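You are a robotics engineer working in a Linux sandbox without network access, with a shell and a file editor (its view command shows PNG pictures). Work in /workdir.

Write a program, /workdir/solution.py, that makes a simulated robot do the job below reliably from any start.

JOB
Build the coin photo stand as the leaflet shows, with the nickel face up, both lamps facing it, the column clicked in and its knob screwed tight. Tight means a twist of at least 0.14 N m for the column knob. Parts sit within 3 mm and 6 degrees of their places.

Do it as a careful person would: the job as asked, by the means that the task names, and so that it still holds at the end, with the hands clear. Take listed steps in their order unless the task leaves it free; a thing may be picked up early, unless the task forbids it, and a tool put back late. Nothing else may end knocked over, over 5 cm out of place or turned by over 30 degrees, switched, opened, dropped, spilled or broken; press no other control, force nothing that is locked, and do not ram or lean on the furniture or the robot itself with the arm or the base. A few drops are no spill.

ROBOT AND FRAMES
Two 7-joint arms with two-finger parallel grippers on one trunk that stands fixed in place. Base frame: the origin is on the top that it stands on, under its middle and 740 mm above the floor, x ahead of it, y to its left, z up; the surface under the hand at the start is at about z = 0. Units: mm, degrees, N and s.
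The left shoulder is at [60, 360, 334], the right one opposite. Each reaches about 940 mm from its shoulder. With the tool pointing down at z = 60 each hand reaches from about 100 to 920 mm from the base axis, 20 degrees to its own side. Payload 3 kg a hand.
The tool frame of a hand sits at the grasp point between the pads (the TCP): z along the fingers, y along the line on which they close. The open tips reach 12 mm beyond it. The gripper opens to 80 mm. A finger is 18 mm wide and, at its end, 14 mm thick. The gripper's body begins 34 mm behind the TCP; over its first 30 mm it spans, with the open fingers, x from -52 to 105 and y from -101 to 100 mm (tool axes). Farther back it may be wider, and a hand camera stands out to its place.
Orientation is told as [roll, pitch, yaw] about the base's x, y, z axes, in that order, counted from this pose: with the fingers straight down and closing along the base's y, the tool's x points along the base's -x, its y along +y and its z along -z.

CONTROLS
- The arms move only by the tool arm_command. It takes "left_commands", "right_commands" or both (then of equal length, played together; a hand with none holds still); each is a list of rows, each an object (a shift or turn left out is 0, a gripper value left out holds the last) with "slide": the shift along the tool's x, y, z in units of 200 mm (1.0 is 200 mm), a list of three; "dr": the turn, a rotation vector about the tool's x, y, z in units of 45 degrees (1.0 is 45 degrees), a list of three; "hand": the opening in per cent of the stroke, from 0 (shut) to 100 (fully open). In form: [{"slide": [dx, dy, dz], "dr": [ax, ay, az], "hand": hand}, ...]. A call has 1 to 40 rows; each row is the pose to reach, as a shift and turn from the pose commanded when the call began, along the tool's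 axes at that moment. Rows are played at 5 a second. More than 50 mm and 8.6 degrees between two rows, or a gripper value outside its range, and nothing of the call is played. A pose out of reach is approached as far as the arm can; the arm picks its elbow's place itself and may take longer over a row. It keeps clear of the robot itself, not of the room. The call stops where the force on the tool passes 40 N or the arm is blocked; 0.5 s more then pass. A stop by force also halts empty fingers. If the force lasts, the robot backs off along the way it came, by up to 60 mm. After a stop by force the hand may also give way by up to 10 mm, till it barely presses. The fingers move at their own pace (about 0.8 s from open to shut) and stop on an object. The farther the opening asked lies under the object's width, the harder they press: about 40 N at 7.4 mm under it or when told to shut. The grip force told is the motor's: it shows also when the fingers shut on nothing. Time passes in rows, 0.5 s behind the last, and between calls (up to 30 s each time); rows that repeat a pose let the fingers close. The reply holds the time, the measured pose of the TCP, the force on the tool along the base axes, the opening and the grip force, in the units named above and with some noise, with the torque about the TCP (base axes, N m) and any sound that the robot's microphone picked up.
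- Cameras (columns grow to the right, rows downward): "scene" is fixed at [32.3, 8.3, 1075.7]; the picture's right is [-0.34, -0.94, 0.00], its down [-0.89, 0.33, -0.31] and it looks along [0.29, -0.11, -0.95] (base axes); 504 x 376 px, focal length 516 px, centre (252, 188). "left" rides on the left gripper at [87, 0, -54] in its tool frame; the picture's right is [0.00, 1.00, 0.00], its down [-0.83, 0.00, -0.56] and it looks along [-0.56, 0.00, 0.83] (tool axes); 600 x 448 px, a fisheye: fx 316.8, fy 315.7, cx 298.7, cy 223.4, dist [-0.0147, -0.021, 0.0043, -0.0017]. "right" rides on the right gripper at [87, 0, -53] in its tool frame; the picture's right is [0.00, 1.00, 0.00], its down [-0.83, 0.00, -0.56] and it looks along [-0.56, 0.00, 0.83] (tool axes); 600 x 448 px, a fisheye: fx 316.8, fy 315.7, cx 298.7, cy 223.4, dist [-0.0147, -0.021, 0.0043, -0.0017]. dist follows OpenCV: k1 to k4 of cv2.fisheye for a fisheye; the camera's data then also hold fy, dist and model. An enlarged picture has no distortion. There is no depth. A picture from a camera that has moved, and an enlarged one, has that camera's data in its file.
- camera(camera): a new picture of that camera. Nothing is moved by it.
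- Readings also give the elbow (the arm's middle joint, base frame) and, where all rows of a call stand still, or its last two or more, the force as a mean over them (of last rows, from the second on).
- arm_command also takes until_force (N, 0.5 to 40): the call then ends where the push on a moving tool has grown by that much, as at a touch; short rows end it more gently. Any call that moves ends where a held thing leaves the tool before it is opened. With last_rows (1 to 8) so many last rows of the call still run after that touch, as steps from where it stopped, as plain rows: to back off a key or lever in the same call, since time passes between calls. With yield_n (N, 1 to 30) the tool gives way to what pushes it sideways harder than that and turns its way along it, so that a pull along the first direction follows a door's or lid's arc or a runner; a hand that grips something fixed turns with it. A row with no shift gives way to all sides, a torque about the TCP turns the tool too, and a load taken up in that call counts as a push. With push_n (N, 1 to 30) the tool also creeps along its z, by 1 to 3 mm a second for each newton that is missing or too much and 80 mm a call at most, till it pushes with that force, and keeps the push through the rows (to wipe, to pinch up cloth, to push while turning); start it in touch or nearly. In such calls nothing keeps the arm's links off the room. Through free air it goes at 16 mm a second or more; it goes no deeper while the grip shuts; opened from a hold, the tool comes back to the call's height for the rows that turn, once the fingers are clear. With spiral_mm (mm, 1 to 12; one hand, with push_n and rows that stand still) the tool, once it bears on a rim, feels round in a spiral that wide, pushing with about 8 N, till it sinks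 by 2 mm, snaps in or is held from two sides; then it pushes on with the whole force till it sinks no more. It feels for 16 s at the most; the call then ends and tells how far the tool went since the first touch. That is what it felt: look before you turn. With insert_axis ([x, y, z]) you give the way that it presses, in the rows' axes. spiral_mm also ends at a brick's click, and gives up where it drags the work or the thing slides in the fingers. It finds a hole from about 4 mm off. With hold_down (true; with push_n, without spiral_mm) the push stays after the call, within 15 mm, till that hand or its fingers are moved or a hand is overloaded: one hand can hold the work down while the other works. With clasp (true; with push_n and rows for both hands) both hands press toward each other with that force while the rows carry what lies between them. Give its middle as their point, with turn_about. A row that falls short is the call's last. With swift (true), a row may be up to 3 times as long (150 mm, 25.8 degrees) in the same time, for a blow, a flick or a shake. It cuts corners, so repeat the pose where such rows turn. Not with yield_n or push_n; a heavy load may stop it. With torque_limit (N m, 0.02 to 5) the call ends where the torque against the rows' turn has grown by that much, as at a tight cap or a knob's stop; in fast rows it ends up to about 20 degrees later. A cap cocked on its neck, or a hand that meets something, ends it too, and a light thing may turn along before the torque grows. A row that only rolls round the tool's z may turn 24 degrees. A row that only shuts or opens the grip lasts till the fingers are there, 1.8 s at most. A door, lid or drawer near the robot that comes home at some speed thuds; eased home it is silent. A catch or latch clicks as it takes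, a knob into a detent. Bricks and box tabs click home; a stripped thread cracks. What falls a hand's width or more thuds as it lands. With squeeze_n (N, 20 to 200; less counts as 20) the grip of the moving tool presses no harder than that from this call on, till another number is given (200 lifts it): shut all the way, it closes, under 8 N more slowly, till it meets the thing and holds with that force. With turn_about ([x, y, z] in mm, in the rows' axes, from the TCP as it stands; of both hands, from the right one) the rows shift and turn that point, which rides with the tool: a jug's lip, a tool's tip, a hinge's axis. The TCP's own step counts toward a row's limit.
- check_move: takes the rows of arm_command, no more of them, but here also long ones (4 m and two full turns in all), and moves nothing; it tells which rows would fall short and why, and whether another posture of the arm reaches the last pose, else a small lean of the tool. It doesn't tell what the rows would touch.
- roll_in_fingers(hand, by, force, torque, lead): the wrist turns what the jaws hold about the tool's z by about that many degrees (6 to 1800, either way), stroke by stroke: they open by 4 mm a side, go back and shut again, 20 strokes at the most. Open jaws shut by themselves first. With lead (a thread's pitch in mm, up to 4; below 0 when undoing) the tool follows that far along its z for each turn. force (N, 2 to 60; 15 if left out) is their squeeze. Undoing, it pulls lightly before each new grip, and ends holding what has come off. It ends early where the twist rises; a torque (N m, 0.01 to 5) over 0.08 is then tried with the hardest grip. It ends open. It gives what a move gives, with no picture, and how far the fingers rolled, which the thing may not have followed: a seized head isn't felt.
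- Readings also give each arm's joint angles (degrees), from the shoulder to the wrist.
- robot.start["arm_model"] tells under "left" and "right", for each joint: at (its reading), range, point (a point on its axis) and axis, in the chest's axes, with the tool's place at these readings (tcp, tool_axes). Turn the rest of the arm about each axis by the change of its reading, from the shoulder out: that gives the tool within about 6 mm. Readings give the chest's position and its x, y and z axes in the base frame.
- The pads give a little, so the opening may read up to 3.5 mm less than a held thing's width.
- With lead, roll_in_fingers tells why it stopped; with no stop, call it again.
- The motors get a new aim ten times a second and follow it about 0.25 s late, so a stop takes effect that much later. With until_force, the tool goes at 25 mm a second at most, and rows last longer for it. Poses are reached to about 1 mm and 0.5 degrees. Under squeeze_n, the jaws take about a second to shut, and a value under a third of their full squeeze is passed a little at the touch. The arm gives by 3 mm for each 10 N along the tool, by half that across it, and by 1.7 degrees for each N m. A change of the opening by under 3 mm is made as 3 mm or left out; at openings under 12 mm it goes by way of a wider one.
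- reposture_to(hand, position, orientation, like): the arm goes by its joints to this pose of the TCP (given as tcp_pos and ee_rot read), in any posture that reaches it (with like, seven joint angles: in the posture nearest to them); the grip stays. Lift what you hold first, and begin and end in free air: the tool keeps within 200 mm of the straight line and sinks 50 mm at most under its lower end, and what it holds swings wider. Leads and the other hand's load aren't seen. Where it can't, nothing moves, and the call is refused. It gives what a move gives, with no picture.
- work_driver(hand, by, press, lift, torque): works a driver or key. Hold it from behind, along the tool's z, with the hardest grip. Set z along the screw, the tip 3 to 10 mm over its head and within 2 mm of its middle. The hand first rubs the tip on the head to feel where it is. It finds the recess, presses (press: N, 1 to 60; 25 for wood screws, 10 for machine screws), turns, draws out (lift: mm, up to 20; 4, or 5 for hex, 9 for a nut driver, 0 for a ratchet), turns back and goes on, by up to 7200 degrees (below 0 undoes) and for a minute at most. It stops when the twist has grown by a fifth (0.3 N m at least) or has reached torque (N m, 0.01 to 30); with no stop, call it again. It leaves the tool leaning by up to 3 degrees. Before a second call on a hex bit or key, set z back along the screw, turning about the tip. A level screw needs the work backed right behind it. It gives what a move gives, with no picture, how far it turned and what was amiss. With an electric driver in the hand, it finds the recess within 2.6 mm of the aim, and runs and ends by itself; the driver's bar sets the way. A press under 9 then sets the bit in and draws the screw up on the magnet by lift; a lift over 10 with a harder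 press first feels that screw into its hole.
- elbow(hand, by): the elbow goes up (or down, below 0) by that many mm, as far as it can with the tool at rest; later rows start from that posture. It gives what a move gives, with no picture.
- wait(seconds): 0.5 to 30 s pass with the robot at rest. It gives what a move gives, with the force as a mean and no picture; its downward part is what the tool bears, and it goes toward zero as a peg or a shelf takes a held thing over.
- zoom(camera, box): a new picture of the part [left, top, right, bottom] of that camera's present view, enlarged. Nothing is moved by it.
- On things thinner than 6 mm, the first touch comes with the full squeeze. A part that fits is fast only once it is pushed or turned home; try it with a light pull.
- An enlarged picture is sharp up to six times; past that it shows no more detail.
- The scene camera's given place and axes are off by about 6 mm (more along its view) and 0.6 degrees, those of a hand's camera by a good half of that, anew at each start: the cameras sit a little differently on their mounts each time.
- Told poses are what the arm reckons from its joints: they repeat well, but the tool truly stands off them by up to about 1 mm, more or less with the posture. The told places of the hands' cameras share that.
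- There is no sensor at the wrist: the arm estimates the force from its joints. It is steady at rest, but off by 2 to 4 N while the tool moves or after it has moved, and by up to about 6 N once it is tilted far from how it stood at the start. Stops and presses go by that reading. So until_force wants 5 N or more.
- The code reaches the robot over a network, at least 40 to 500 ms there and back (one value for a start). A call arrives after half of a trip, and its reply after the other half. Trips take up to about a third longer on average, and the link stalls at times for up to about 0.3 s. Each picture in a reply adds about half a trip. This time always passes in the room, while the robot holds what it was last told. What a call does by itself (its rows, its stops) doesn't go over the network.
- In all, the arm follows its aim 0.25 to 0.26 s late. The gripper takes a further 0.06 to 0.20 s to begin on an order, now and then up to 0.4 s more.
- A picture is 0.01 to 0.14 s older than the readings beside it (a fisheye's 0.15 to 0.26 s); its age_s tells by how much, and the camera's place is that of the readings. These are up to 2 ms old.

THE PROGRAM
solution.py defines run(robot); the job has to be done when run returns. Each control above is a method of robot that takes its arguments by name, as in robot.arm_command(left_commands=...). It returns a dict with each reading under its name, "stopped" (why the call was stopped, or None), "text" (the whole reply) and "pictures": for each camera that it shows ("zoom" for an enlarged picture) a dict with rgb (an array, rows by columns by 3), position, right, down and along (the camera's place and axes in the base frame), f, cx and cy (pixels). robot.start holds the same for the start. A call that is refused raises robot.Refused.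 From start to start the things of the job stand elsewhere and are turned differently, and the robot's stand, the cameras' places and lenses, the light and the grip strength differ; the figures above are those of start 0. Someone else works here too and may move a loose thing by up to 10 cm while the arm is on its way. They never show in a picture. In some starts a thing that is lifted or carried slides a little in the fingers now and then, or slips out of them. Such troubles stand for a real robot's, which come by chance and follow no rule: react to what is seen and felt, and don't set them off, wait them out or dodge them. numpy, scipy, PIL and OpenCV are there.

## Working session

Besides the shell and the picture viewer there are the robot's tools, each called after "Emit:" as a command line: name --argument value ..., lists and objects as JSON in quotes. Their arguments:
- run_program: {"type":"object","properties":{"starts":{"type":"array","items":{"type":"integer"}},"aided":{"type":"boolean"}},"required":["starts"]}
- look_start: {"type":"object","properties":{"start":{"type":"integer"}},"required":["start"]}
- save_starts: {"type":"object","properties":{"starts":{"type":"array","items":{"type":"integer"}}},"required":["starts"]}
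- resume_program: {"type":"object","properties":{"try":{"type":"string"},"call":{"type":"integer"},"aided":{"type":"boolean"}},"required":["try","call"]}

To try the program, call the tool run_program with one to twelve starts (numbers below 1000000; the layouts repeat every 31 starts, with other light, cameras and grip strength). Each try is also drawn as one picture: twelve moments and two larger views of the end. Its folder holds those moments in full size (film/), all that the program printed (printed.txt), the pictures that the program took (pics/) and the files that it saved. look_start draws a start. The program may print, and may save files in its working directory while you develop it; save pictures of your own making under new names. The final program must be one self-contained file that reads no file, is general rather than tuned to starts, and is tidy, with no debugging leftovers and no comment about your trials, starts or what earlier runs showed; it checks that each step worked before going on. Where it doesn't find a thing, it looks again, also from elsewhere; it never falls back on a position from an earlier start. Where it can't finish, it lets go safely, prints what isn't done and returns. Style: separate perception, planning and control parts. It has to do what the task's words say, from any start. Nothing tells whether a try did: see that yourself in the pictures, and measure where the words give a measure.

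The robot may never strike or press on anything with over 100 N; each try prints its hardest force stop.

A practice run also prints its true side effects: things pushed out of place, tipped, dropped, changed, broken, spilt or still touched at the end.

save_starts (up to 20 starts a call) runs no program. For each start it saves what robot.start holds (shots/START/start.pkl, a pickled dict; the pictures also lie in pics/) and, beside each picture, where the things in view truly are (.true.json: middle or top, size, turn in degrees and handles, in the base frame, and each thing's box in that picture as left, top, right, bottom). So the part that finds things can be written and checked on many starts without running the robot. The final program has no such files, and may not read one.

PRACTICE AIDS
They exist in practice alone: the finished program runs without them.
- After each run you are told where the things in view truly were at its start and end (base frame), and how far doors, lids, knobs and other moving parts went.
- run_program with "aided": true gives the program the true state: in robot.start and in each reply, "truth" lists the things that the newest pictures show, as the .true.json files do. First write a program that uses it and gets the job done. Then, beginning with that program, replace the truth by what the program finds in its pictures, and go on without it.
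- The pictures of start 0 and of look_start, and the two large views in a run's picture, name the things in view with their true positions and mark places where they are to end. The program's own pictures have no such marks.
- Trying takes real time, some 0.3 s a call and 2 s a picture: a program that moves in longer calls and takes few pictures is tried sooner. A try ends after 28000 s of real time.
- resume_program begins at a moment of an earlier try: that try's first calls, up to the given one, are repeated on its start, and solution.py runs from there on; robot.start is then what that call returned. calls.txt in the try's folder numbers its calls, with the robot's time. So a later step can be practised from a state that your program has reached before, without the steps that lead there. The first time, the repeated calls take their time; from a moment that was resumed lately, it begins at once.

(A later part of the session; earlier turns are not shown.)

```bash
cd /workdir && cat src/i_task.py
```

```text
# ======================================================================================
# Control: looking round
# ======================================================================================

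CLEAR_HEIGHT = 330.0
# Places of the left tool (x, y, yaw, pitch) from which its camera overlooks the table.
SURVEYS = (((393, 430, 0, 20), (484, 300, 0, 33), (350, 170, 0, 17), (452, 30, 0, 28)),
           ((330, 400, -40, 5), (520, 380, -60, 15), (480, 150, -120, 10), (300, 60, -60, 10)))
SEARCH_ORDER = (BASE, LEAFLET, STAGE_BOARD, CAMERA_BOARD, ARM, SPACER, STAGE, COLUMN, CAMERA, TUBE, CAPSULE,
                KNOB, LAMP)


def note(*words):
    pass


def detail(thing):
    return thing.centre, thing.shape.radius + 8


class Scout:
    """Moves the hands' cameras about and keeps the model of the world up to date."""

    def __init__(self, robot):
        self.world = World()
        self.arms = {side: Arm(robot, side, self.world) for side in SIDES}
        self.arm = self.arms["left"]

    def use(self, side):
        """Makes one arm the working arm; the other gets out of its way."""
        for arm in self.arms.values():
            if arm.side != side:
                arm.park()
        self.arm = self.arms[side]
        return self.arm

    def survey(self, stations):
        """Views of the whole table from above."""
        views = []
        for side in sorted(SIDES, key=lambda side: side != self.arm.side):
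            arm, sign = self.use(side), SIDES[side]
            for x, y, yaw, pitch in stations:
                tool = shift(x, sign * y, 318) @ turn(Z, sign * yaw) @ turn(Y, pitch) @ DOWN
                posture = best_posture(side, tool, [], self.world.obstacles(side), arm.posture)[0]
                if posture is not None:
                    arm.travel(tool, posture)
                    views += arm.look()
        return views

    def view(self, thing, earlier, details=1):
        """Views of a thing from a good place that differs from the earlier ones."""
        arm = self.arm
        for tool, posture in plan_look(self.world, arm.side, arm.posture, thing, earlier):
            with suppress(NoWay):
                arm.travel(tool, posture)
                return arm.look(*[detail(thing)] * details)
        return []

    def missing(self):
        return [kind for kind in SEARCH_ORDER if self.world.count(kind) < max(1, STEPS.count(kind))]

    def search(self, views, hints=()):
        """Looks in some views for all things whose place isn't known."""
        world = self.world
        for kind in self.missing() if views else ():
            wanted = max(1, STEPS.count(kind)) - world.count(kind)
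            for score, thing in find(kind, views, world.things, wanted, hints):
                note("found", kind.name, score, thing.centre, thing.pose[:3, 2])
                world.add(thing)

    def explore(self):
        """Finds all things, and how the cameras sit on their mounts."""
        world = self.world
        for arm in self.arms.values():
            arm.go(raised(arm.tool, max(0, CLEAR_HEIGHT - arm.tool[2, 3])))
        views = []
        for stations in SURVEYS:
            views += self.survey(stations)
            if not world.count(BASE):
                world.things = [thing for _, thing in find(BASE, views, [])]
                for base in world.things:
                    calibrate(base, views, (8, 5, 3, 2, 1.2, 0.8))
            self.search(views)
            if not self.missing():
                break
        if not world.count(BASE) or not world.count(LEAFLET):
            raise Setback("the stand's base or the leaflet can't be found")
        world.wall, world.unexplored = find_wall(views), [LOW_LAYER] * bool(self.missing())
        base = world.the(BASE)
        for side in sorted(SIDES, key=lambda side: side != self.arm.side):
            self.use(side)
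            close = []
            for _ in range(3):
                close += self.view(base, close)
            views += close
        calibrate(base, views, (2, 1.2, 0.8, 0.5, 0.35), world.blockers(base))
        self.search(views)
        world.unexplored = []
        for part in world.loose_parts():
            part.views = best_views(part.kind, part.centre, views, 6)
            measure(part, part.views, world.blockers(part))
            orient(part, views, world.blockers(part))

    def track_base(self, views):
        """Follows the base if it has been nudged; raises if neither it nor a part on it shows at its place."""
        world, base = self.world, self.world.the(BASE)
        trial = base.at(base.pose)
        support = measure_base(trial, views, world.blockers(base))
        note("base", support, pose_to_twist(inverse(base.pose) @ trial.pose))
        if support > 0.45:
            world.move_base(trial.pose)
        elif not any(support_in_place(part, views, world.blockers(part)) > 0.55
                     for part in world.parts() if part.seat is not None):
            raise Misplaced(base)

    def check_others(self, views, known):
        """Raises if a wide view shows that some other part has been moved."""
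        for part in self.world.movable_parts():
            if part is not known and has_left(part, views[:1], self.world.blockers(part)):
                if part.seat is not None:
                    self.track_base(views[:1])
                raise Misplaced(part)

    def search_seats(self, lost):
        """Looks for a lost part in and over the seats that it was near."""
        world, kind = self.world, lost.kind
        for seat in world.free_seats(kind) if world.count(BASE) else ():
            goal, views = Thing(kind, world.seat_pose(seat)), []
            if kind in self.missing() and length((goal.centre - lost.centre)[:2]) < 110:
                for _ in range(2):
                    views += self.view(goal, views)
                part = find_at_seat(kind, goal.pose, views, world.blockers())
                if part:
                    world.add(part)
                    if is_home(part, goal.pose) and kind not in FASTENED:
                        part.pose, part.seat = goal.pose, seat

    def find_again(self, lost=None):
        """Looks for what is missing: first round where it was last seen, then all over the table."""
        world, views = self.world, []
        world.forget(lost)
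        self.arm.rise(240)
        world.unexplored = [LOW_LAYER]
        if lost:
            self.search_seats(lost)
        for stations in (None, *SURVEYS)[not lost:]:
            if not self.missing():
                break
            if stations:
                views += self.survey(stations)
            for _ in range(0 if stations else 3):
                views += self.view(Thing(SURROUNDINGS, pose(lost.centre * (1, 1, 0))), views, 0)
            for part in world.loose_parts():
                if has_left(part, views, world.blockers(part)):
                    world.forget(part)
            self.search(views, [lost.centre] if lost else [])
        world.unexplored = []


# ======================================================================================
# Control: the job
# ======================================================================================

HOVER = 9.0
SEATED = 1.5
GENTLE = 14.0
FIRM = 36.0
KNOB_TORQUE, KNOB_LEAD = 0.22, 1.0
ATTEMPTS = 12


class Builder(Scout):
    """Carries out the leaflet's steps."""

    def __init__(self, robot):
        super().__init__(robot)
        self.grasp = None       # the grasp that the hand is at or on its way to
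        self.lost = None        # a thing that was found missing from its place

    def build(self):
        """Works till the stand is seen complete; raises if a step fails too often."""
        self.explore()
        attempts = Counter()
        while attempts[steps := self.world.undone()] < ATTEMPTS:
            note("==", steps[0].name if steps else "review", attempts[steps])
            try:
                self.withdraw()
                self.find_what_is_needed()
                if not self.world.undone():
                    return self.review()
                self.advance(attempts[steps])
            except Misplaced as error:
                note("SETBACK", error)
                self.lost = error.thing
            except (Setback, self.arm.robot.Refused) as error:
                note("SETBACK", error)
                if self.grasp:
                    self.world.failures.append((self.grasp, np.inf if isinstance(error, NoWay) else 4))
            attempts[steps] += 1
        raise Setback("a step failed too often")

    def find_what_is_needed(self):
        world, lost = self.world, self.lost
        self.grasp = self.lost = None
        if lost or not world.count(BASE) or world.undone() and not world.next_parts():
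            self.find_again(lost)
        if not world.count(BASE) or world.undone() and not world.next_parts():
            raise Setback("a part can't be found")

    def review(self):
        """Makes sure of the column's catch and looks once more at the parts that stand free on the base."""
        if not self.world.clicked:
            self.press_column_home()
        for part in self.world.parts():
            if part.kind in (TUBE, LAMP):
                self.confirm(part, self.view(part, []))

    def press_column_home(self):
        """Pushes the column down by its knob after its catch has come undone."""
        self.grasp = plan_pressing(self.world, self.world.the(KNOB))
        if self.grasp is None:
            raise Setback("the knob is out of reach")
        arm = self.use(self.grasp.side)
        arm.open(0)
        arm.travel(self.grasp.tool, self.grasp.posture)
        arm.move(raised(arm.tool, -20), CREEP, until_force=9)
        self.click_in()
        arm.go(raised(self.grasp.tool, 20), SLOW)
        if not self.world.clicked:
            raise Setback("the column doesn't click in")

    def advance(self, attempt):
        """Takes the next part to its seat or nearer to it; if it is shut in, moves its neighbour instead."""
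        parts = self.world.next_parts()
        part, needed = parts[attempt // 3 % len(parts)], max(0.3, 0.48 - 0.05 * attempt)
        transfer = self.fetch(part, plan_transfer, needed)
        if transfer is None:
            neighbour = in_the_way(self.world, part)
            transfer = neighbour and self.fetch(neighbour, plan_moving, needed)
        if transfer is None:
            raise Setback(f"there is no way to grasp the {part.kind.name}")
        if isinstance(transfer, Handover):
            self.hand_over(transfer)
        else:
            self.deliver(transfer)

    def withdraw(self):
        """Sets down what the hand still holds and lifts the hand off the work."""
        arm, part = self.arm, self.arm.held
        if part:
            if spare_room(arm.tool[None], arm.opening, arm.load, self.world.obstacles(arm.side, part)).min() < 15:
                arm.move(raised(arm.tool, 25 + self.world.depth(part)), SLOW)
            self.check_hold()
            transfer = plan_putting_away(self.world, part, arm.side, Hold(0, arm.width + 1, inverse(arm.hold)))
            if transfer is None:
                raise Setback(f"there is no place for the {part.kind.name}")
            self.deliver(transfer)
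        if arm.opening < 8:
            arm.open(30)
        if spare_room(arm.tool[None], arm.opening, None, self.world.obstacles(arm.side)).min() < 12:
            arm.move(pose(40 * way_out(arm.tool)) @ arm.tool, SLOW)

    def inspect(self, part, views, needed):
        """Refines a part's pose with new views, if they show that it is still there."""
        blockers = self.world.blockers(part)
        trial = part.at(part.pose)
        support = measure(trial, views, blockers)
        note("inspect", support, trial.centre - part.centre)
        if support < needed or length(trial.centre - part.centre) > 8:
            raise Misplaced(part)
        self.check_others(views, part)
        if length(trial.centre - part.centre) > 3:
            part.pose, part.views = trial.pose, []
        part.views = views + part.views[:4]
        measure(part, part.views, blockers)

    def examine(self, part, needed):
        """Looks at a part from near; from two sides unless it lies flat."""
        seen = []
        for index in range(2):
            views = self.view(part, seen) if index == 0 or not is_flat(part) else []
            if views:
                self.inspect(part, views, needed)
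                seen += views
        orient(part, part.views, self.world.blockers(part))

    def fetch(self, part, planner, needed):
        """Takes a part up; returns the transfer that is planned for it, or None if there is none."""
        def plan(method, cost_of_change):
            unroll(part)
            return method(self.world, part, {side: cost_of_change * (side != self.arm.side) for side in SIDES})

        draft = plan(plan_usual, 1.5)
        self.use(draft.pick.side if draft
                 else max(SIDES, key=lambda side: len(plan_look(self.world, side, PARKED, part))))
        self.examine(part, needed)
        transfer = plan(planner, 5)
        if transfer:
            note("plan", part.centre, part.pose[:3, 2], transfer.pick.side, angle_between(transfer.pick.tool[:3, 2], -Z), *(["HANDOVER"] if isinstance(transfer, Handover) else [transfer.cost, angle_between(transfer.place.tool[:3, 2], -Z), "seat" if transfer.seat is not None else transfer.goal[:3, 3]]))
            self.pick_up(part, transfer.pick, transfer.hold, needed)
        return transfer

    def pick_up(self, part, pick, hold, needed):
        arm, self.grasp = self.use(pick.side), pick
        approach, depth = inverse(part.pose) @ pick.tool, self.world.depth(part)
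        arm.open(pick.opening)
        arm.travel(pose(APPROACH * way_out(pick.tool)) @ pick.tool, pick.posture)
        self.inspect(part, arm.look(detail(part)), needed)
        tool = part.pose @ approach
        arm.go(pose((APPROACH - 5) * way_out(tool)) @ tool, SLOW)
        if not arm.move(tool, SLOW, until_force=10) or apart(arm.tool, tool) > 4:
            raise Setback("the fingers met something")
        try:
            arm.take(part, hold.width, tool @ inverse(hold.tool))
        except Setback:
            arm.open(pick.opening + 6)
            raise
        part.views = []
        if depth and not arm.move(raised(arm.commanded, depth), SLOW, until_force=12):
            arm.open(pick.opening)
            raise Setback(f"the {part.kind.name} is stuck in its seat")
        for pace in (SLOW, FAST):
            with suppress(NoWay):
                arm.go(raised(arm.commanded, 30), pace)

    def hand_over(self, plan):
        """Passes the held part to the other hand, which becomes the working one."""
        giver, taker, part, self.grasp = self.arm, self.arms[plan.take.side], self.arm.held, plan.pick
        giver.travel(plan.give.tool, plan.give.posture)
        self.check_hold()
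        tool, leaver = part.pose @ plan.new_hold.tool, taker
        taker.open(plan.take.opening)
        taker.travel(tool @ shift(z=-HANDS_APART), plan.take.posture)
        try:
            taker.go(tool @ shift(z=-45))
            if not taker.move(tool, SLOW, until_force=10) or apart(taker.tool, tool) > 4:
                raise Setback("the hands can't meet")
            taker.take(part, plan.new_hold.width, part.pose)
            self.arm, leaver = taker, giver
        finally:
            leaver.open((plan.give if leaver is giver else plan.take).opening)
            leaver.move(leaver.tool @ shift(z=-40), SLOW)
            leaver.move(leaver.tool @ shift(z=40 - HANDS_APART))
            leaver.park()

    def check_hold(self):
        """Measures how the part sits in the fingers; returns the views."""
        arm, part = self.arm, self.arm.held
        views = arm.look((part.pose[:3, 3], length(part.shape.high[:2]) + 14), detail(part))
        before = arm.hold
        support = measure_held(part, arm.tool, views, self.world.blockers(part))
        arm.hold = inverse(arm.tool) @ part.pose
        note("held", support, pose_to_twist(arm.hold @ inverse(before)))
        return views

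    def aim(self, transfer):
        """Measures the held part and its seat in the same views; returns the part's goal."""
        world, part, views = self.world, self.arm.held, self.check_hold()
        if transfer.seat is None:
            return transfer.goal
        self.track_base(views)
        self.check_others(views, part)
        seat = world.seat_pose(transfer.seat)
        if part.kind is CAMERA:
            guide = world.the(ARM)
            support = fit_pose(guide, views, (2, 1.2, 0.7, 0.45), guide.pose, (1.5, 1.5, 0.3, 0.3, 0.3, 2), world.blockers(guide))
            note("guide", support, pose_to_twist(inverse(world.seat_pose(guide.seat)) @ guide.pose))
            seat[:2, 3] = (guide.pose @ inverse(guide.seat) @ transfer.seat)[:2, 3]
        return min((seat @ twin for twin in part.kind.twins), key=lambda goal: np.abs(goal - transfer.goal)[:3, :3].sum())

    def lower(self, goal, entry, end=-7):
        """Lowers the held part onto or into its goal till it meets something or is at the height `end`."""
        arm, part = self.arm, self.arm.held
        arm.go(raised(goal, entry + 5) @ inverse(arm.hold), SLOW)
        miss = (goal[:3, 3] - part.pose[:3, 3]) * (1, 1, 0)
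        note("miss", miss)
        line = pose(miss * (np.abs(miss) > 0.6)) @ goal @ inverse(arm.hold)
        if arm.move(raised(line, entry - 12 if entry > 7 else end), CREEP, until_force=9) and entry > 7:
            arm.move(raised(line, end), 4, until_force=11)
        note("down", pose_to_twist(inverse(goal) @ part.pose))

    def insert(self, transfer):
        """Brings the held part home; returns its goal, or None if it doesn't go in."""
        arm, part, kind = self.arm, self.arm.held, self.arm.held.kind

        def gap():
            return part.pose[2, 3] - goal[2, 3] - kind.thread - kind.drop

        goal = self.aim(transfer)
        arm.go(raised(goal, kind.entry + HOVER) @ inverse(arm.hold), SLOW)
        goal, stalls = self.aim(transfer), 0
        self.lower(goal, kind.entry, kind.drop or -7)
        while gap() > SEATED and stalls < 2:
            before = gap()
            if stalls and before > max(SEATED + 1, kind.entry - kind.thread - 4):
                arm.press(GENTLE, 8, spiral_mm=3)
            else:
                arm.press(kind.push if stalls else GENTLE, 8 + int(before / 3))
            self.check_hold()
            stalls = 0 if gap() < before - 1.5 else stalls + 1
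            note("gap", pose_to_twist(inverse(goal) @ part.pose))
        if kind is COLUMN and (gap() < 6 or self.world.clicked):
            return goal if self.click_in() else None
        return goal if gap() < SEATED + 1 else None

    def click_in(self):
        """Pushes the column home; returns whether it was heard to click."""
        arm, world = self.arm, self.world
        for _ in range(2):
            if not world.clicked:
                arm.press(COLUMN.push, 8)
        if not world.clicked:
            arm.move(raised(arm.tool, -20), CREEP, until_force=FIRM)
        return world.clicked

    def tighten(self):
        """Screws the knob down; returns whether it got tight."""
        arm = self.arm
        lowest = arm.tool[2, 3] - KNOB.thread - 4
        for _ in range(8):
            arm.screw(KNOB_TORQUE, KNOB_LEAD)
            if "torque asked for" in arm.text or arm.tool[2, 3] < lowest:
                break
        return "torque asked for" in arm.text

    def confirm(self, part, views):
        """Raises unless a part is seen in its seat; before that, it looks from other sides."""
        for look_again in (True, True, False):
            seen = find_at_seat(part.kind, part.pose, views, self.world.blockers(part))
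            if seen and is_home(seen, part.pose):
                return self.check_others(views, part)
            views = views + (self.view(part, views) if look_again else [])
        raise Misplaced(part)

    def deliver(self, transfer):
        """Carries the held part to its seat or to a place to set it down, and lets it go there."""
        arm, part, self.grasp = self.arm, self.arm.held, transfer.place
        entry = part.kind.entry if transfer.seat is not None else 0
        like = posture_near(arm.side, raised(transfer.place.tool, entry + 28), transfer.place.posture)
        arm.travel(raised(transfer.goal, entry + 28) @ inverse(arm.hold), like)
        if transfer.seat is None:
            goal = self.aim(transfer)
            self.lower(goal, 0)
        else:
            for _ in range(3):
                goal = self.insert(transfer)
                if goal is not None:
                    break
                arm.go(raised(arm.tool, transfer.goal[2, 3] + entry + 22 - part.pose[2, 3]), SLOW)
            else:
                raise Setback(f"the {part.kind.name} doesn't go in")
        tight = part.kind is not KNOB or transfer.seat is None or self.tighten()
        arm.open(transfer.place.opening)
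        part.pose = settled(part.at(goal)) if transfer.seat is None else goal
        if tight and transfer.seat is not None:
            part.seat, self.world.failures = transfer.seat, []
        arm.go(pose(25 * way_out(arm.tool)) @ arm.tool, SLOW)
        arm.go(pose(30 * way_out(arm.tool)) @ arm.commanded)
        if part.seat is not None and part.kind not in FASTENED:
            self.confirm(part, arm.look(detail(part)))


def run(robot):
    builder = Builder(robot)
    try:
        builder.build()
        print("The stand is built.")
    except Setback as error:
        undone = [kind.name for kind in builder.world.undone()] or ["the last check"]
        print(f"Stopped: {error}. Not done: {', '.join(undone)}.")
        with suppress(Setback):
            builder.withdraw()
    with suppress(Setback):
        builder.arm.park()
```

```bash
cd /workdir && tail -45 solution.py | head -8 && cat dev/tail.py && cat dev/ev.sh && cat src/g_plan.py
```

```text
def run(robot):
    spy = _Spy(robot); t = _time.time()
    try: _run(spy)
    except Exception: _tb.print_exc(file=_log); print("CRASH", _tb.format_exc()[-120:])
    note("real time", _time.time() - t, "cpu", _time.process_time())
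    _pickle.dump(spy.pics, open("pics.pkl", "wb"))
    _pickle.dump(([(t.kind.name, t.pose, t.seat) for t in _B[0].world.things], _B[0].world.wall, _B[0].world.postures), open("world.pkl", "wb"))



# ---------------- development hooks ----------------
import time as _time, pickle as _pickle, traceback as _tb, os as _os, re as _re
np.set_printoptions(suppress=True, precision=2, linewidth=220)
_log = open("log.txt", "w")
def note(*words):
    print("   #", *[round(float(w), 2) if isinstance(w, (float, np.floating)) else w for w in words], file=_log, flush=True)
class _Spy:
    def __init__(s, robot): s.r = robot; s.start = robot.start; s.Refused = robot.Refused; s.n = 0; s.pics = []; s.last = robot.start
    def __getattr__(s, name):
        def call(**k):
            s.n += 1
            try: r = getattr(s.r, name)(**k)
            except s.r.Refused as e:
                print(s.n, name, "REFUSED", e, {a: np.round(b).tolist() for a, b in k.items() if a in ("position", "orientation", "like", "box")}, file=_log, flush=True); raise
            if name in ("camera", "zoom"):
                p = list(r["pictures"].values())[0]; h = k["camera"]
                q = {**p, "rgb": cv2.imencode(".png", p["rgb"])[1]}
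                s.pics.append((s.n, h, name, q, {x: s.last[h + "_" + x] for x in ("tcp_pos", "ee_rot", "gripper_width")},
                               [(t.kind.name, t.pose.copy(), t.seat is not None) for t in _B[0].world.things], _B[0].arms[h].mount_error.copy(), r.get("truth")))
                if name == "camera": print(s.n, "camera", file=_log)
                return r
            if name == "check_move":
                print(s.n, "   # check", r["text"][:300], file=_log); return r
            s.last = r
            h = k.get("hand") or ("left" if "left_commands" in k else "right" if "right_commands" in k else None)
            if h:
                o = {a: (len(b) if a.endswith("commands") else np.round(b, 2).tolist()) for a, b in k.items() if a not in ("hand", "position", "orientation", "like", "insert_axis")}
                o = " ".join("%s=%s" % (a[-8:], b) for a, b in o.items())
                extra = " ".join(l for l in r["text"].split("\n") if not _re.match(r"(left.joints|right.joints|left_|right_|time|chest|head pan|It is shown|truth|stopped in row.*changed by as much)", l))[:600]
                dq = "dq%.0f" % np.abs(np.array(k["like"]) - r[h + "_joint angles"]).max() if "like" in k else ""
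                print(s.n, "t%.0f" % r["time"], name[:4], h[0], o, np.array(r[h + "_tcp_pos"]), np.round(r[h + "_ee_rot"]), *(["q", str(np.round(r[h + "_joint angles"]).astype(int).tolist()).replace(" ", "")] if "like" in k or "steer" in [f.name for f in _tb.extract_stack()] else []), "w", r[h + "_gripper_width"], "g", r[h + "_grip_force"], "F", np.array(r[h + "_force"]), "M", np.array(r[h + "_torque"]), dq, "STOP" if r["stopped"] else "", extra, file=_log, flush=True)
            return r
        return call
_B = []
_init = Scout.__init__
def _spy_init(self, robot): _B.append(self); _init(self, robot)
Scout.__init__ = _spy_init
_run = run
def run(robot):
    spy = _Spy(robot); t = _time.time()
    try: _run(spy)
    except Exception: _tb.print_exc(file=_log); print("CRASH", _tb.format_exc()[-120:])
    note("real time", _time.time() - t, "cpu", _time.process_time())
    _pickle.dump(spy.pics, open("pics.pkl", "wb"))
    _pickle.dump(([(t.kind.name, t.pose, t.seat) for t in _B[0].world.things], _B[0].world.wall, _B[0].world.postures), open("world.pkl", "wb"))
#!/bin/bash
# ev.sh RUN [from] : the events of a run
W=${W:-230} /workdir/dev/lg.sh $1 | grep -E "#|push_n|roll|STOP|REFUSED|heard|Error|File|queeze" | uniq | sed -e 's/head pan, tilt: [^]]*]//' -e 's/ M \[[^]]*\]//' | awk -v p="${2:-==}" '$0~p{f=1} f'


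# ======================================================================================
# Planning: free space, grasps and routes
# ======================================================================================

NEAR = 25.0
EITHER = dict.fromkeys(SIDES, 0)        # the arms that may be used, each with its cost
APPROACH = 30.0
HANDS_APART = 170.0     # from where a hand comes to take a part from the other
# The room above the table that may be taken by anything, and by a loose part.
HIGH_LAYER, LOW_LAYER = (Body(Shape([Prism(400, 900, 0, height, 530)]), np.eye(4)) for height in (268, 160))


@lru_cache
def hand_points(opening):
    """Points on the hand in the tool frame, and the room that each should keep."""
    parts = ((fingers(opening), 6, 0.0), (PALM, 11, 1.5), (WRIST, 20, 8))
    points = [np.concatenate([np.concatenate([solid.surface(step), solid.rims()]) for solid in shape.solids])
              for shape, step, _ in parts]
    return np.concatenate(points), np.concatenate([np.full(len(some), room)
                                                   for some, (_, _, room) in zip(points, parts)])


def way_out(tool):
    """The direction, as near to upward as can be, in which open fingers leave a part."""
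    return unit(Z - tool[2, 1] * tool[:3, 1])


def raised(tool, height):
    return shift(z=height) @ tool


class Hold(NamedTuple):
    """A way to hold a part, with the tool's pose in the part's frame."""
    cost: float
    width: float
    tool: np.ndarray


class Grasp(NamedTuple):
    """An arm at the place where it takes a part or lets it go."""
    side: str
    tool: np.ndarray
    posture: np.ndarray
    opening: float
    cost: float


class Transfer(NamedTuple):
    """Taking a part up and bringing it to a goal, which is a seat or a place to set it down."""
    pick: Grasp | None
    place: Grasp
    hold: Hold
    goal: np.ndarray
    seat: np.ndarray | None
    cost: float


class Handover(NamedTuple):
    """Taking a part up and passing it to the other hand, which takes it from its top."""
    pick: Grasp
    hold: Hold
    give: Grasp
    take: Grasp
    new_hold: Hold


class World:
    """What stands where, and how much room that leaves."""

    def __init__(self):
        self.things = []
        self.postures = {side: PARKED for side in SIDES}
        self.wall = NEAREST_WALL
        self.unexplored = [HIGH_LAYER]
        self.clicked = False        # whether the column was last heard to click in
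        self.failures = []          # the grasps that failed in the present step, each with its penalty

    def the(self, kind):
        return next(thing for thing in self.things if thing.kind is kind)

    def count(self, kind):
        return sum(thing.kind is kind for thing in self.things)

    def parts(self):
        return [thing for thing in self.things if thing.kind.seats]

    def loose_parts(self):
        return [part for part in self.parts() if part.seat is None]

    def movable_parts(self):
        return [part for part in self.parts() if part.seat is None or part.kind not in FASTENED]

    def next_parts(self):
        """The loose parts that would do for the next step."""
        return [part for part in self.loose_parts() if part.kind in self.undone()[:1]]

    def undone(self):
        """The steps whose parts are not in their seats."""
        seated = [part.kind for part in self.parts() if part.seat is not None]
        return tuple(kind for index, kind in enumerate(STEPS) if STEPS[:index + 1].count(kind) > seated.count(kind))

    def free_seats(self, kind):
        return [seat for seat in kind.seats if not any(thing.seat is seat for thing in self.things)]

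    def forget(self, thing):
        self.things = [other for other in self.things if other is not thing]

    def add(self, thing):
        self.things.append(thing)
        if thing.kind is BASE:
            for part in self.things:
                if part.seat is not None:
                    part.pose = thing.pose @ part.seat

    def move_base(self, place):
        """Gives the base a new pose; the parts on it go along."""
        base = self.the(BASE)
        motion = place @ inverse(base.pose)
        for thing in self.things:
            if thing is base or thing.seat is not None:
                thing.pose = motion @ thing.pose

    def doubt(self, grasp):
        """The cost of a grasp for being like others that have failed."""
        return sum(penalty for failed, penalty in self.failures
                   if failed.side == grasp.side and apart(failed.tool, grasp.tool) < 12)

    def blockers(self, *ignore):
        return [thing.bulk for thing in self.things if thing not in ignore]

    def obstacles(self, side, *ignore, parked=True):
        other = opposite(side)
        arm = arm_body(other, tuple(PARKED if parked else self.postures[other]))
        return [*room_bodies(self.wall), *self.unexplored, arm, *self.blockers(*ignore)]

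    def seat_pose(self, seat):
        return self.the(BASE).pose @ seat

    def depth(self, part):
        """How far a loose part reaches down into one of its seats."""
        offsets = [part.pose[:3, 3] - self.seat_pose(seat)[:3, 3] for seat in part.kind.seats]
        return max([0] + [part.kind.entry - z for x, y, z in offsets if np.hypot(x, y) < 6])


@lru_cache
def room_bodies(wall):
    """The table, the walls, the shelf and the robot's fixed parts."""
    prisms = [Prism(2000, 2000, -200, 0), Prism(200, 2000, 0, 2000, 970), Prism(200, 2000, 715, 2000, 700),
              Prism(2000, 200, 0, 2000, 0, wall - 200), *ROBOT_FEET.shape.solids]
    return [Body(Shape([prism]), np.eye(4)) for prism in prisms]


@lru_cache
def arm_body(side, posture):
    tools, balls = forward(side, posture)
    centres, radii = [*balls[0], transform(tools[0], -60 * Z)], [*BALL_RADII, 115]
    return Body(Shape([Prism(radius, None, z - radius, z + radius, x, y)
                       for (x, y, z), radius in zip(centres, radii)]), np.eye(4))


def gaps(points, rooms, obstacles):
    """For each obstacle and each set of points, the least spare room, up to NEAR."""
    spare = np.full((len(obstacles), len(points)), NEAR)
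    reach = rooms.max() + NEAR
    low, high = points.min((0, 1)) - reach, points.max((0, 1)) + reach
    for row, body in zip(spare, obstacles):
        corners = transform(body.pose, body.shape.vertices)
        first, last = corners.min(0), corners.max(0)
        if np.all(first < high) and np.all(last > low):
            near = (points > first - reach) & (points < last + reach)
            sets, members = np.nonzero(near[..., 0] & near[..., 1] & near[..., 2])
            np.minimum.at(row, sets, body.distance(points[sets, members]) - rooms[members])
    return spare


def nearness(room):
    return 3 * np.maximum(0, 1 - room / 9) ** 2


def crowding(tools, opening, obstacles):
    """The cost of the hand's nearness to obstacles at these tool poses; infinite where it touches."""
    points, rooms = hand_points(round(opening))
    spare = gaps(np.array([transform(tool, points) for tool in tools]), rooms, obstacles).min(1)
    return np.inf if spare.min() < 0 else nearness(spare).sum()


def arm_room(side, postures, obstacles):
    """The least room round an arm's links in each posture."""
    return gaps(forward(side, postures)[1], BALL_RADII, obstacles).min(0)


def best_posture(side, tool, ends, obstacles, start=None):
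    """The best posture at a tool pose from which the arm also gets to the poses `ends`, and its cost."""
    found = postures_for(side, tool)
    costs = strain(found) + (0 if start is None else np.abs(found - start).max(1) / 90)
    order = np.argsort(costs)[:60:2]
    if len(order) == 0:
        return None, np.inf
    for index in order[arm_room(side, found[order], obstacles) > 18][:6]:
        others = [posture_near(side, end, found[index]) for end in ends]
        if all(other is not None and np.abs(other - found[index]).max() < 45
               and arm_room(side, other, obstacles) > 10 for other in others):
            return found[index], costs[index] + strain(np.array([found[index], *others])).max() / 2
    return None, np.inf


def points_down(tool):
    return tool[2, 2] < -0.2 and abs(tool[2, 1]) < 0.6


def tilt_cost(tools):
    return (angle_between(tools[..., :3, 2], -Z) / 35) ** 2


def grasps_at(tool, width, rise, obstacles, sides):
    """For each arm that can, the grasp at a tool pose which it can enter and leave from above."""
    if not points_down(tool):
        return []
    sweep = [pose(step * way_out(tool)) @ tool for step in (0, 15, 35, 65)]
    cost, opening = np.inf, width
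    for spare, extra in ((13, 0), (7, 1.5)):
        if cost > 2 + extra:
            cost, opening = min((cost, opening),
                                (extra + crowding(sweep, width + spare, obstacles[sides[0]]), width + spare))
    if cost == np.inf:
        return []
    found = [(side, *best_posture(side, tool, [raised(tool, rise)], obstacles[side])) for side in sides]
    return [Grasp(side, tool, posture, opening, cost + tilt_cost(tool) + effort) for side, posture, effort in found
            if posture is not None]


def contact(kind, grip, tool):
    """The points, one for each square mm, at which a finger's pad bears on a part."""
    pad = transform(tool, PAD + grip.width / 2 * Y)
    touched = pad[kind.shape.distance(pad) < 0.7]
    slips_off = kind.round and not (np.any(touched[:, 0] > 3) and np.any(touched[:, 0] < -3))
    return touched[:0] if slips_off else touched


@lru_cache
def usual_holds(kind):
    """The holds that suit the fitting of a kind of part, the best first."""
    found = []
    for grip in kind.grips:
        for tilt in grip.tilts:
            for back in (0, 5, 10, 14) if abs(tilt) >= 30 else (0,):
                tool = pose(grip.point) @ turn(Z, grip.heading) @ DOWN @ turn(Y, tilt) @ shift(z=-back)
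                if len(contact(kind, grip, tool)) >= 36:
                    seen_end_on = angle_between(tool[:3, :3] @ CAMERA_MOUNT[:3, 3], Z) < 10
                    cost = grip.cost + min(abs(tilt), 30) / 6 + back / 5 + 3 * seen_end_on
                    found.append(Hold(cost, grip.width, tool))
    return sorted(found, key=lambda hold: hold.cost)


@lru_cache
def all_holds(kind):
    """Holds all over a kind of part; they cost more the less they touch and the further off its middle."""
    found = []
    for grip in {grip.heading: grip for grip in kind.grips}.values():
        frame = turn(Z, grip.heading)
        corners = transform(inverse(frame), kind.shape.vertices)
        xs, zs = (spread(corners[:, axis].min(), corners[:, axis].max(), np.ptp(corners[:, axis]) / 7) for axis in (0, 2))
        for x, z, tilt in itertools.product(xs, zs, range(0, 360, 15)):
            tool = frame @ shift(x, 0, z) @ turn(Y, tilt) @ shift(z=-PAD[:, 2].max())
            touched = contact(kind, grip, tool)
            if len(touched) >= 32:
                lever = length(cross(touched.mean(0) - kind.shape.centre, tool[:3, 1]))
< truncated lines 328-389 >
...d.things if thing.kind in (STAGE_BOARD, CAMERA_BOARD)]
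    for board in boards:
        inset = np.abs(transform(inverse(board.pose), grid)[:, :2]) - board.shape.high[:2]
        grid[inset.max(1) < -25, 2] = BOARD_TOP
    others = [body for body in world.obstacles("left", part) if body.shape.high[2] > 0]
    low, high = (np.min([body.distance(grid + z * Z) for body in others], 0) for z in (4, 60))
    on_board = grid[:, 2] > 0
    holders = [Body(Shape(board.shape.solids[1:]), board.pose) for board in boards]
    low[on_board] = np.min([body.distance(grid[on_board] + 4 * Z)
                            for body in (*holders, *world.blockers(part, *boards))], 0)
    worth = (np.minimum(low, 70) + np.minimum(high, 110) - length(grid - world.the(BASE).centre) / 8
             - np.maximum(0, 280 - grid[:, 0]))
    spots = []
    for index in np.argsort(-worth):
        if low[index] > 42 and all(length(grid[index] - spot) > 55 for spot in spots):
            spots.append(grid[index])
    return spots


def level_rests(part, hold, rest):
    """The poses of a way of resting at which the fingers of a hold close level and point downward."""
    slants = {tuple(np.round((twin @ hold.tool)[2, :3], 1)): twin for twin in same_poses(part.at(rest))}
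    return [twin for slant, twin in slants.items() if abs(slant[1]) < 0.15 and slant[2] < 0]


def place_at_spot(world, part, hold, side, rests, spot):
    """The best grasp for setting a part down at a spot, in any heading, and the part's pose there."""
    goals = [resting(part.kind, turn(Z, heading) @ rest, spot, spot[2])
             for heading in range(0, 360, 30) for rest in rests]
    return best_place(world, part, goals, hold, side, 60)


def plan_putting_away(world, part, side, hold):
    """A transfer that sets down a part which is in the hand already; upright if that can be."""
    for rest, spot in itertools.product(part.kind.rests + part.kind.rare_rests, free_spots(world, part)):
        place, goal = place_at_spot(world, part, hold, side, level_rests(part, hold, rest), spot)
        if place and place.cost < np.inf:
            return Transfer(None, place, hold, goal, None, place.cost)
    return None


def plan_setting_down(world, part, sides, holds, rest, is_useful, first_will_do=False):
    """The best transfer that sets a part down in a given way of resting, at a useful place."""
    best, limit, spots = None, np.inf, free_spots(world, part)[:14]
    for hold in holds:
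        rests = level_rests(part, hold, rest)
        for pick in picks(world, part, hold, sides) if rests and hold.cost + 4 < limit else ():
            for rank, spot in enumerate(spots):
                so_far = hold.cost + pick.cost + rank / 3
                if so_far + 2 >= limit:
                    break
                place, goal = place_at_spot(world, part, hold, pick.side, rests, spot)
                if place and so_far + place.cost < limit:
                    now, part.pose = part.pose, settled(part.at(goal))
                    if is_useful():
                        limit = so_far + place.cost
                        best = Transfer(pick, place, hold, goal, None, limit)
                    part.pose = now
                    if best and first_will_do:
                        return best
    return best


def second_hold(part, first):
    """A hold from the top that leaves room for a hand which has the part already, or None."""
    hand = [Body(shape, first.tool) for shape in (fingers(first.width), fingers(first.width + 13), PALM, WRIST)]
    found = [hold._replace(tool=twin @ hold.tool) for hold in usual_holds(part.kind) for twin in part.kind.twins
             if hold.tool[2, 2] < -0.7 and hold.tool[2, 0] > -0.3]
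    costs = [hold.cost + crowding([hold.tool @ shift(z=-back) for back in (0, 20, 50)], hold.width + 13, hand)
             for hold in found]
    return found[np.argmin(costs)] if min(costs) < 12 else None


def plan_meeting(world, part, side, holds):
    """The best grasps at which two hands can meet over the table in their holds of a part, or None."""
    across = align(holds[0].tool[:3, 2] - holds[1].tool[:3, 2], -SIDES[side] * Y)
    best, limit = None, np.inf
    for height, spin in itertools.product((260, 340, 420), range(0, 360, 30)):
        grasps = []
        for name, hold in zip((side, opposite(side)), holds):
            tool, obstacles = shift(430, 0, height) @ turn(Y, spin) @ across @ hold.tool, world.obstacles(name, part)
            away = tool @ shift(z=-HANDS_APART)
            posture, effort = best_posture(name, tool, [away], obstacles)
            cost = height / 100 + effort + 5 * crowding([tool, away], 80, obstacles)
            grasps.append(Grasp(name, tool, posture, hold.width + 13, cost))
        if grasps[0].cost + grasps[1].cost < limit:
            best, limit = grasps, grasps[0].cost + grasps[1].cost
    return best


def plan_handover(world, part, sides):
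    """A way to right a part with both hands, or None."""
    for hold in sorted(holds_with_room(world, part), key=lambda hold: hold.cost - 8 * hold.tool[2, 2]):
        new_hold = hold.tool[2, 2] > 0.4 and second_hold(part, hold)
        for pick in picks(world, part, hold, sides) if new_hold else ():
            meeting = plan_meeting(world, part, pick.side, (hold, new_hold))
            if meeting:
                return Handover(pick, hold, *meeting, new_hold)
    return None


def uprightness(part):
    return abs(part.pose[2, 2]) if part.kind.reversible else part.pose[2, 2]


def is_overturned(part):
    """Whether one hand can't right a part: it is upside down, or a low one that stands on its rim."""
    return uprightness(part) < (0.6 if part.kind.mark else -0.3)


def plan_usual(world, part, sides):
    """A part goes straight to its seat if a good grasp allows it; else it is first stood up or turned."""
    def fitting(arms=EITHER, limit=20):
        return plan_fitting(world, part, arms, limit)

    def standing(arms=EITHER):
        return plan_setting_down(world, part, arms, holds, UPRIGHT, fitting)

    kind, holds = part.kind, usual_holds(part.kind)
    lying = min((kind.rests + kind.rare_rests)[1:], key=lambda rest: abs(rest[2, 2]) - rest[2, :2] @ part.pose[2, :2])
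    if is_overturned(part):
        return plan_handover(world, part, sides)
    return (fitting(sides) or standing(sides)
            or uprightness(part) < 0.6 and plan_setting_down(world, part, sides, holds, lying, standing, True)
            or fitting(sides, np.inf))


def plan_moving(world, part, sides):
    """A transfer that takes a part, in any hold, from a tight place to a free one."""
    def is_useful():
        return plan_usual(world, part, EITHER)

    holds = holds_with_room(world, part)[:60]
    return (plan_setting_down(world, part, sides, holds, settled(part), is_useful, True)
            or plan_setting_down(world, part, sides, holds, part.pose, is_useful, True))


def plan_transfer(world, part, sides):
    return plan_usual(world, part, sides) or plan_moving(world, part, sides)


def in_the_way(world, part):
    """A loose part that has to be moved before another can be grasped, or None."""
    for other in sorted(world.loose_parts(), key=lambda other: other.distance(part.centre)):
        if other is not part and other.distance(part.centre) < 130:
            world.forget(other)
            helps = plan_transfer(world, part, EITHER)
            world.add(other)
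            if helps:
                return other
    return None


def plan_pressing(world, part):
    """The best place for shut fingers to start from if they are to press on top of a part."""
    tools = [raised(part.pose @ twin @ DOWN, part.shape.high[2] + 26) for twin in part.kind.twins]
    obstacles = {side: world.obstacles(side) for side in SIDES}
    return min((grasp for tool in tools for grasp in grasps_at(tool, 0, -20, obstacles, list(SIDES))),
               key=lambda grasp: grasp.cost, default=None)


def plan_look(world, side, start, thing, earlier=()):
    """Tool poses and postures from which a hand's camera sees a thing well, the best first."""
    obstacles, blockers = world.obstacles(side), world.blockers(thing)
    points = thing.shape.lines[1][thin_out(len(thing.shape.lines[1]), 80)]
    points = transform(thing.pose, points[points[:, 2] > 2])
    options = []
    for heading, slant, distance in itertools.product(range(0, 360, 30), (12, 36), (140, 200, 290)):
        tool = turn(Z, heading) @ DOWN @ turn(Y, 24 - slant)
        sight = tool[:3, :3] @ turn(Y, -24)[:3, 2]
        eye = thing.centre - (distance + thing.shape.radius) * sight
        tool[:3, 3] = eye - tool[:3, :3] @ CAMERA_MOUNT[:3, 3]
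        hidden = np.any([body.hides(points, eye) for body in blockers], 0).mean()
        alike = sum(max(0, 1 - angle_between(sight, view.pose[:3, 2]) / 50) for view in earlier)
        edge_on = 1 - abs(sight @ thing.pose[:3, 1]) if thing.kind is LAMP else 0
        options.append((8 * hidden + 5 * alike + 5 * edge_on + distance / 70 - slant / 30, tool))
    found = []
    for cost, tool in sorted(options, key=lambda option: option[0]):
        if len(found) < 6 and spare_room(tool[None], 80, None, obstacles).min() > 16:
            posture, effort = best_posture(side, tool, [], obstacles, start)
            found += [] if posture is None else [(cost + effort, tool, posture)]
    return [option[1:] for option in sorted(found, key=lambda option: option[0])]


def spare_room(tools, opening, load, obstacles):
    """For each obstacle and tool pose, the room round the hand and its load, a body in the tool frame."""
    points, rooms = hand_points(round(opening))
    if load is not None:
        carried = np.concatenate([solid.rims() for solid in load.shape.solids] + [load.shape.skin[0][::3]])
        points = np.concatenate([points, transform(load.pose, carried)])
        rooms = np.concatenate([rooms, np.zeros(len(carried))])
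    placed = points @ tools[:, :3, :3].transpose(0, 2, 1) + tools[:, None, :3, 3]
    return gaps(placed, rooms, obstacles)


class Router:
    """Finds a way for an arm from one posture to another, as straight moves of its joints."""

    def __init__(self, side, start, goal, opening, load, obstacles, refused=()):
        self.side, self.ends, self.refused = side, np.array([start, goal]), refused
        self.opening, self.load, self.obstacles = opening, load, obstacles
        room = self.room(self.ends)
        self.room_at_ends = np.minimum(room, np.where(room < 0, NEAR, room).min(0))

    def room(self, postures):
        """For each obstacle and posture, the room round the hand and the arm."""
        tools, balls = forward(self.side, postures)
        return np.minimum(spare_room(tools, self.opening, self.load, self.obstacles),
                          gaps(balls, BALL_RADII, self.obstacles) + 8)

    def is_free(self, route):
        """Whether a route keeps its distance; near an end that is tight it may keep less."""
        for first, last in zip(route, route[1:]):
            steps = np.linspace(first, last, int(np.abs(last - first).max() / 2.5) + 2)
            from_ends = np.abs(steps[:, None] - self.ends).max(2)
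            needed = np.minimum(20, (self.room_at_ends[:, None] + 0.4 * from_ends).min(2) - 2)
            if (any(np.abs(steps - posture).max(1).min() < 5 for posture in self.refused)
                    or any(np.any(self.room(steps[some]) < needed[:, some]) for some in (np.s_[::5], np.s_[:]))):
                return False
        return True

    def exits(self, posture):
        """The free ways from a posture upward and, near the arm's own foot, outward; the shortest first."""
        tool = forward(self.side, posture)[0][0]
        outward = (tool[:3, 3] - shoulder(self.side)) * (1, 1, 0)
        ways = [Z, Z + 1.2 * unit(outward)][:1 + (length(outward) < 280)]
        higher = (posture_near(self.side, pose(height * way) @ tool, posture)
                  for height in (60, 130, 210) for way in ways)
        return [[posture], *([posture, end] for end in higher if end is not None and self.is_free([posture, end]))]

    def plan(self):
        if self.room_at_ends[:, 1].min() < -3:
            return None
        if self.is_free(self.ends):
            return list(self.ends)
        ups, downs = (self.exits(end) for end in self.ends)
        middle = self.ends.mean(0)
        for between in ([], [np.r_[middle[0], READY[1:6], middle[6]]], [np.r_[READY[:6], middle[6]]]):
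            for up, down in sorted(itertools.product(range(len(ups)), range(len(downs))), key=sum):
                if self.is_free([ups[up][-1], *between, downs[down][-1]]):
                    return ups[up] + between + downs[down][::-1]
        route = self.grow(ups, downs)
        return route and self.shorten(route)

    def grow(self, ups, downs):
        """Grows branches from both ends in random directions till two of them can be joined."""
        chance, middle = np.random.default_rng(0), self.ends.mean(0)
        for attempt in range(400):
            mine, theirs = (ups, downs) if attempt % 2 else (downs, ups)
            aim = np.clip(middle + chance.normal(0, 15 + attempt / 8, 7), JOINT_LOW + 10, JOINT_HIGH - 10)
            branch = min(mine, key=lambda branch: length(branch[-1] - aim))
            aim = branch[-1] + (aim - branch[-1]) * min(1, 50 / length(aim - branch[-1]))
            tool = forward(self.side, aim)[0][0]
            if tool[2, 2] < -0.3 and tool[2, 3] < 650 and self.is_free([branch[-1], aim]):
                mine.append([*branch, aim])
                other = min(theirs, key=lambda branch: length(branch[-1] - aim))
                if self.is_free([aim, other[-1]]):
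                    return mine[-1] + other[::-1] if mine is ups else other + mine[-1][::-1]
        return None

    def shorten(self, route):
        short = route[:1]
        while len(route) > 1:
            skip = next(index for index in range(len(route) - 1, 0, -1)
                        if index == 1 or self.is_free([route[0], route[index]]))
            route = route[skip:]
            short.append(route[0])
        return short


def waypoints(side, route):
    """A route's postures and enough between them to keep each move short."""
    for first, last in zip(route, route[1:]):
        ends = forward(side, np.array([first, last]))[0][:, :3, 3]
        count = int(max(np.abs(last - first)[:6].max() / 50, abs(last - first)[6] / 100, length(ends[1] - ends[0]) / 300))
        yield from np.linspace(first, last, count + 2)[1:]


def tool_path(side, first, last):
    """The tool's poses, each a short step apart, on the straight move of the joints between two postures."""
    tools = forward(side, np.linspace(first, last, 200))[0]
    path = [tools[0]]
    for tool in tools:
        twist = pose_to_twist(inverse(path[-1]) @ tool)
        if length(twist[:3]) > 20 or length(twist[3:]) > 5:
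            path.append(tool)
    return [*path[1:], tools[-1]]
```

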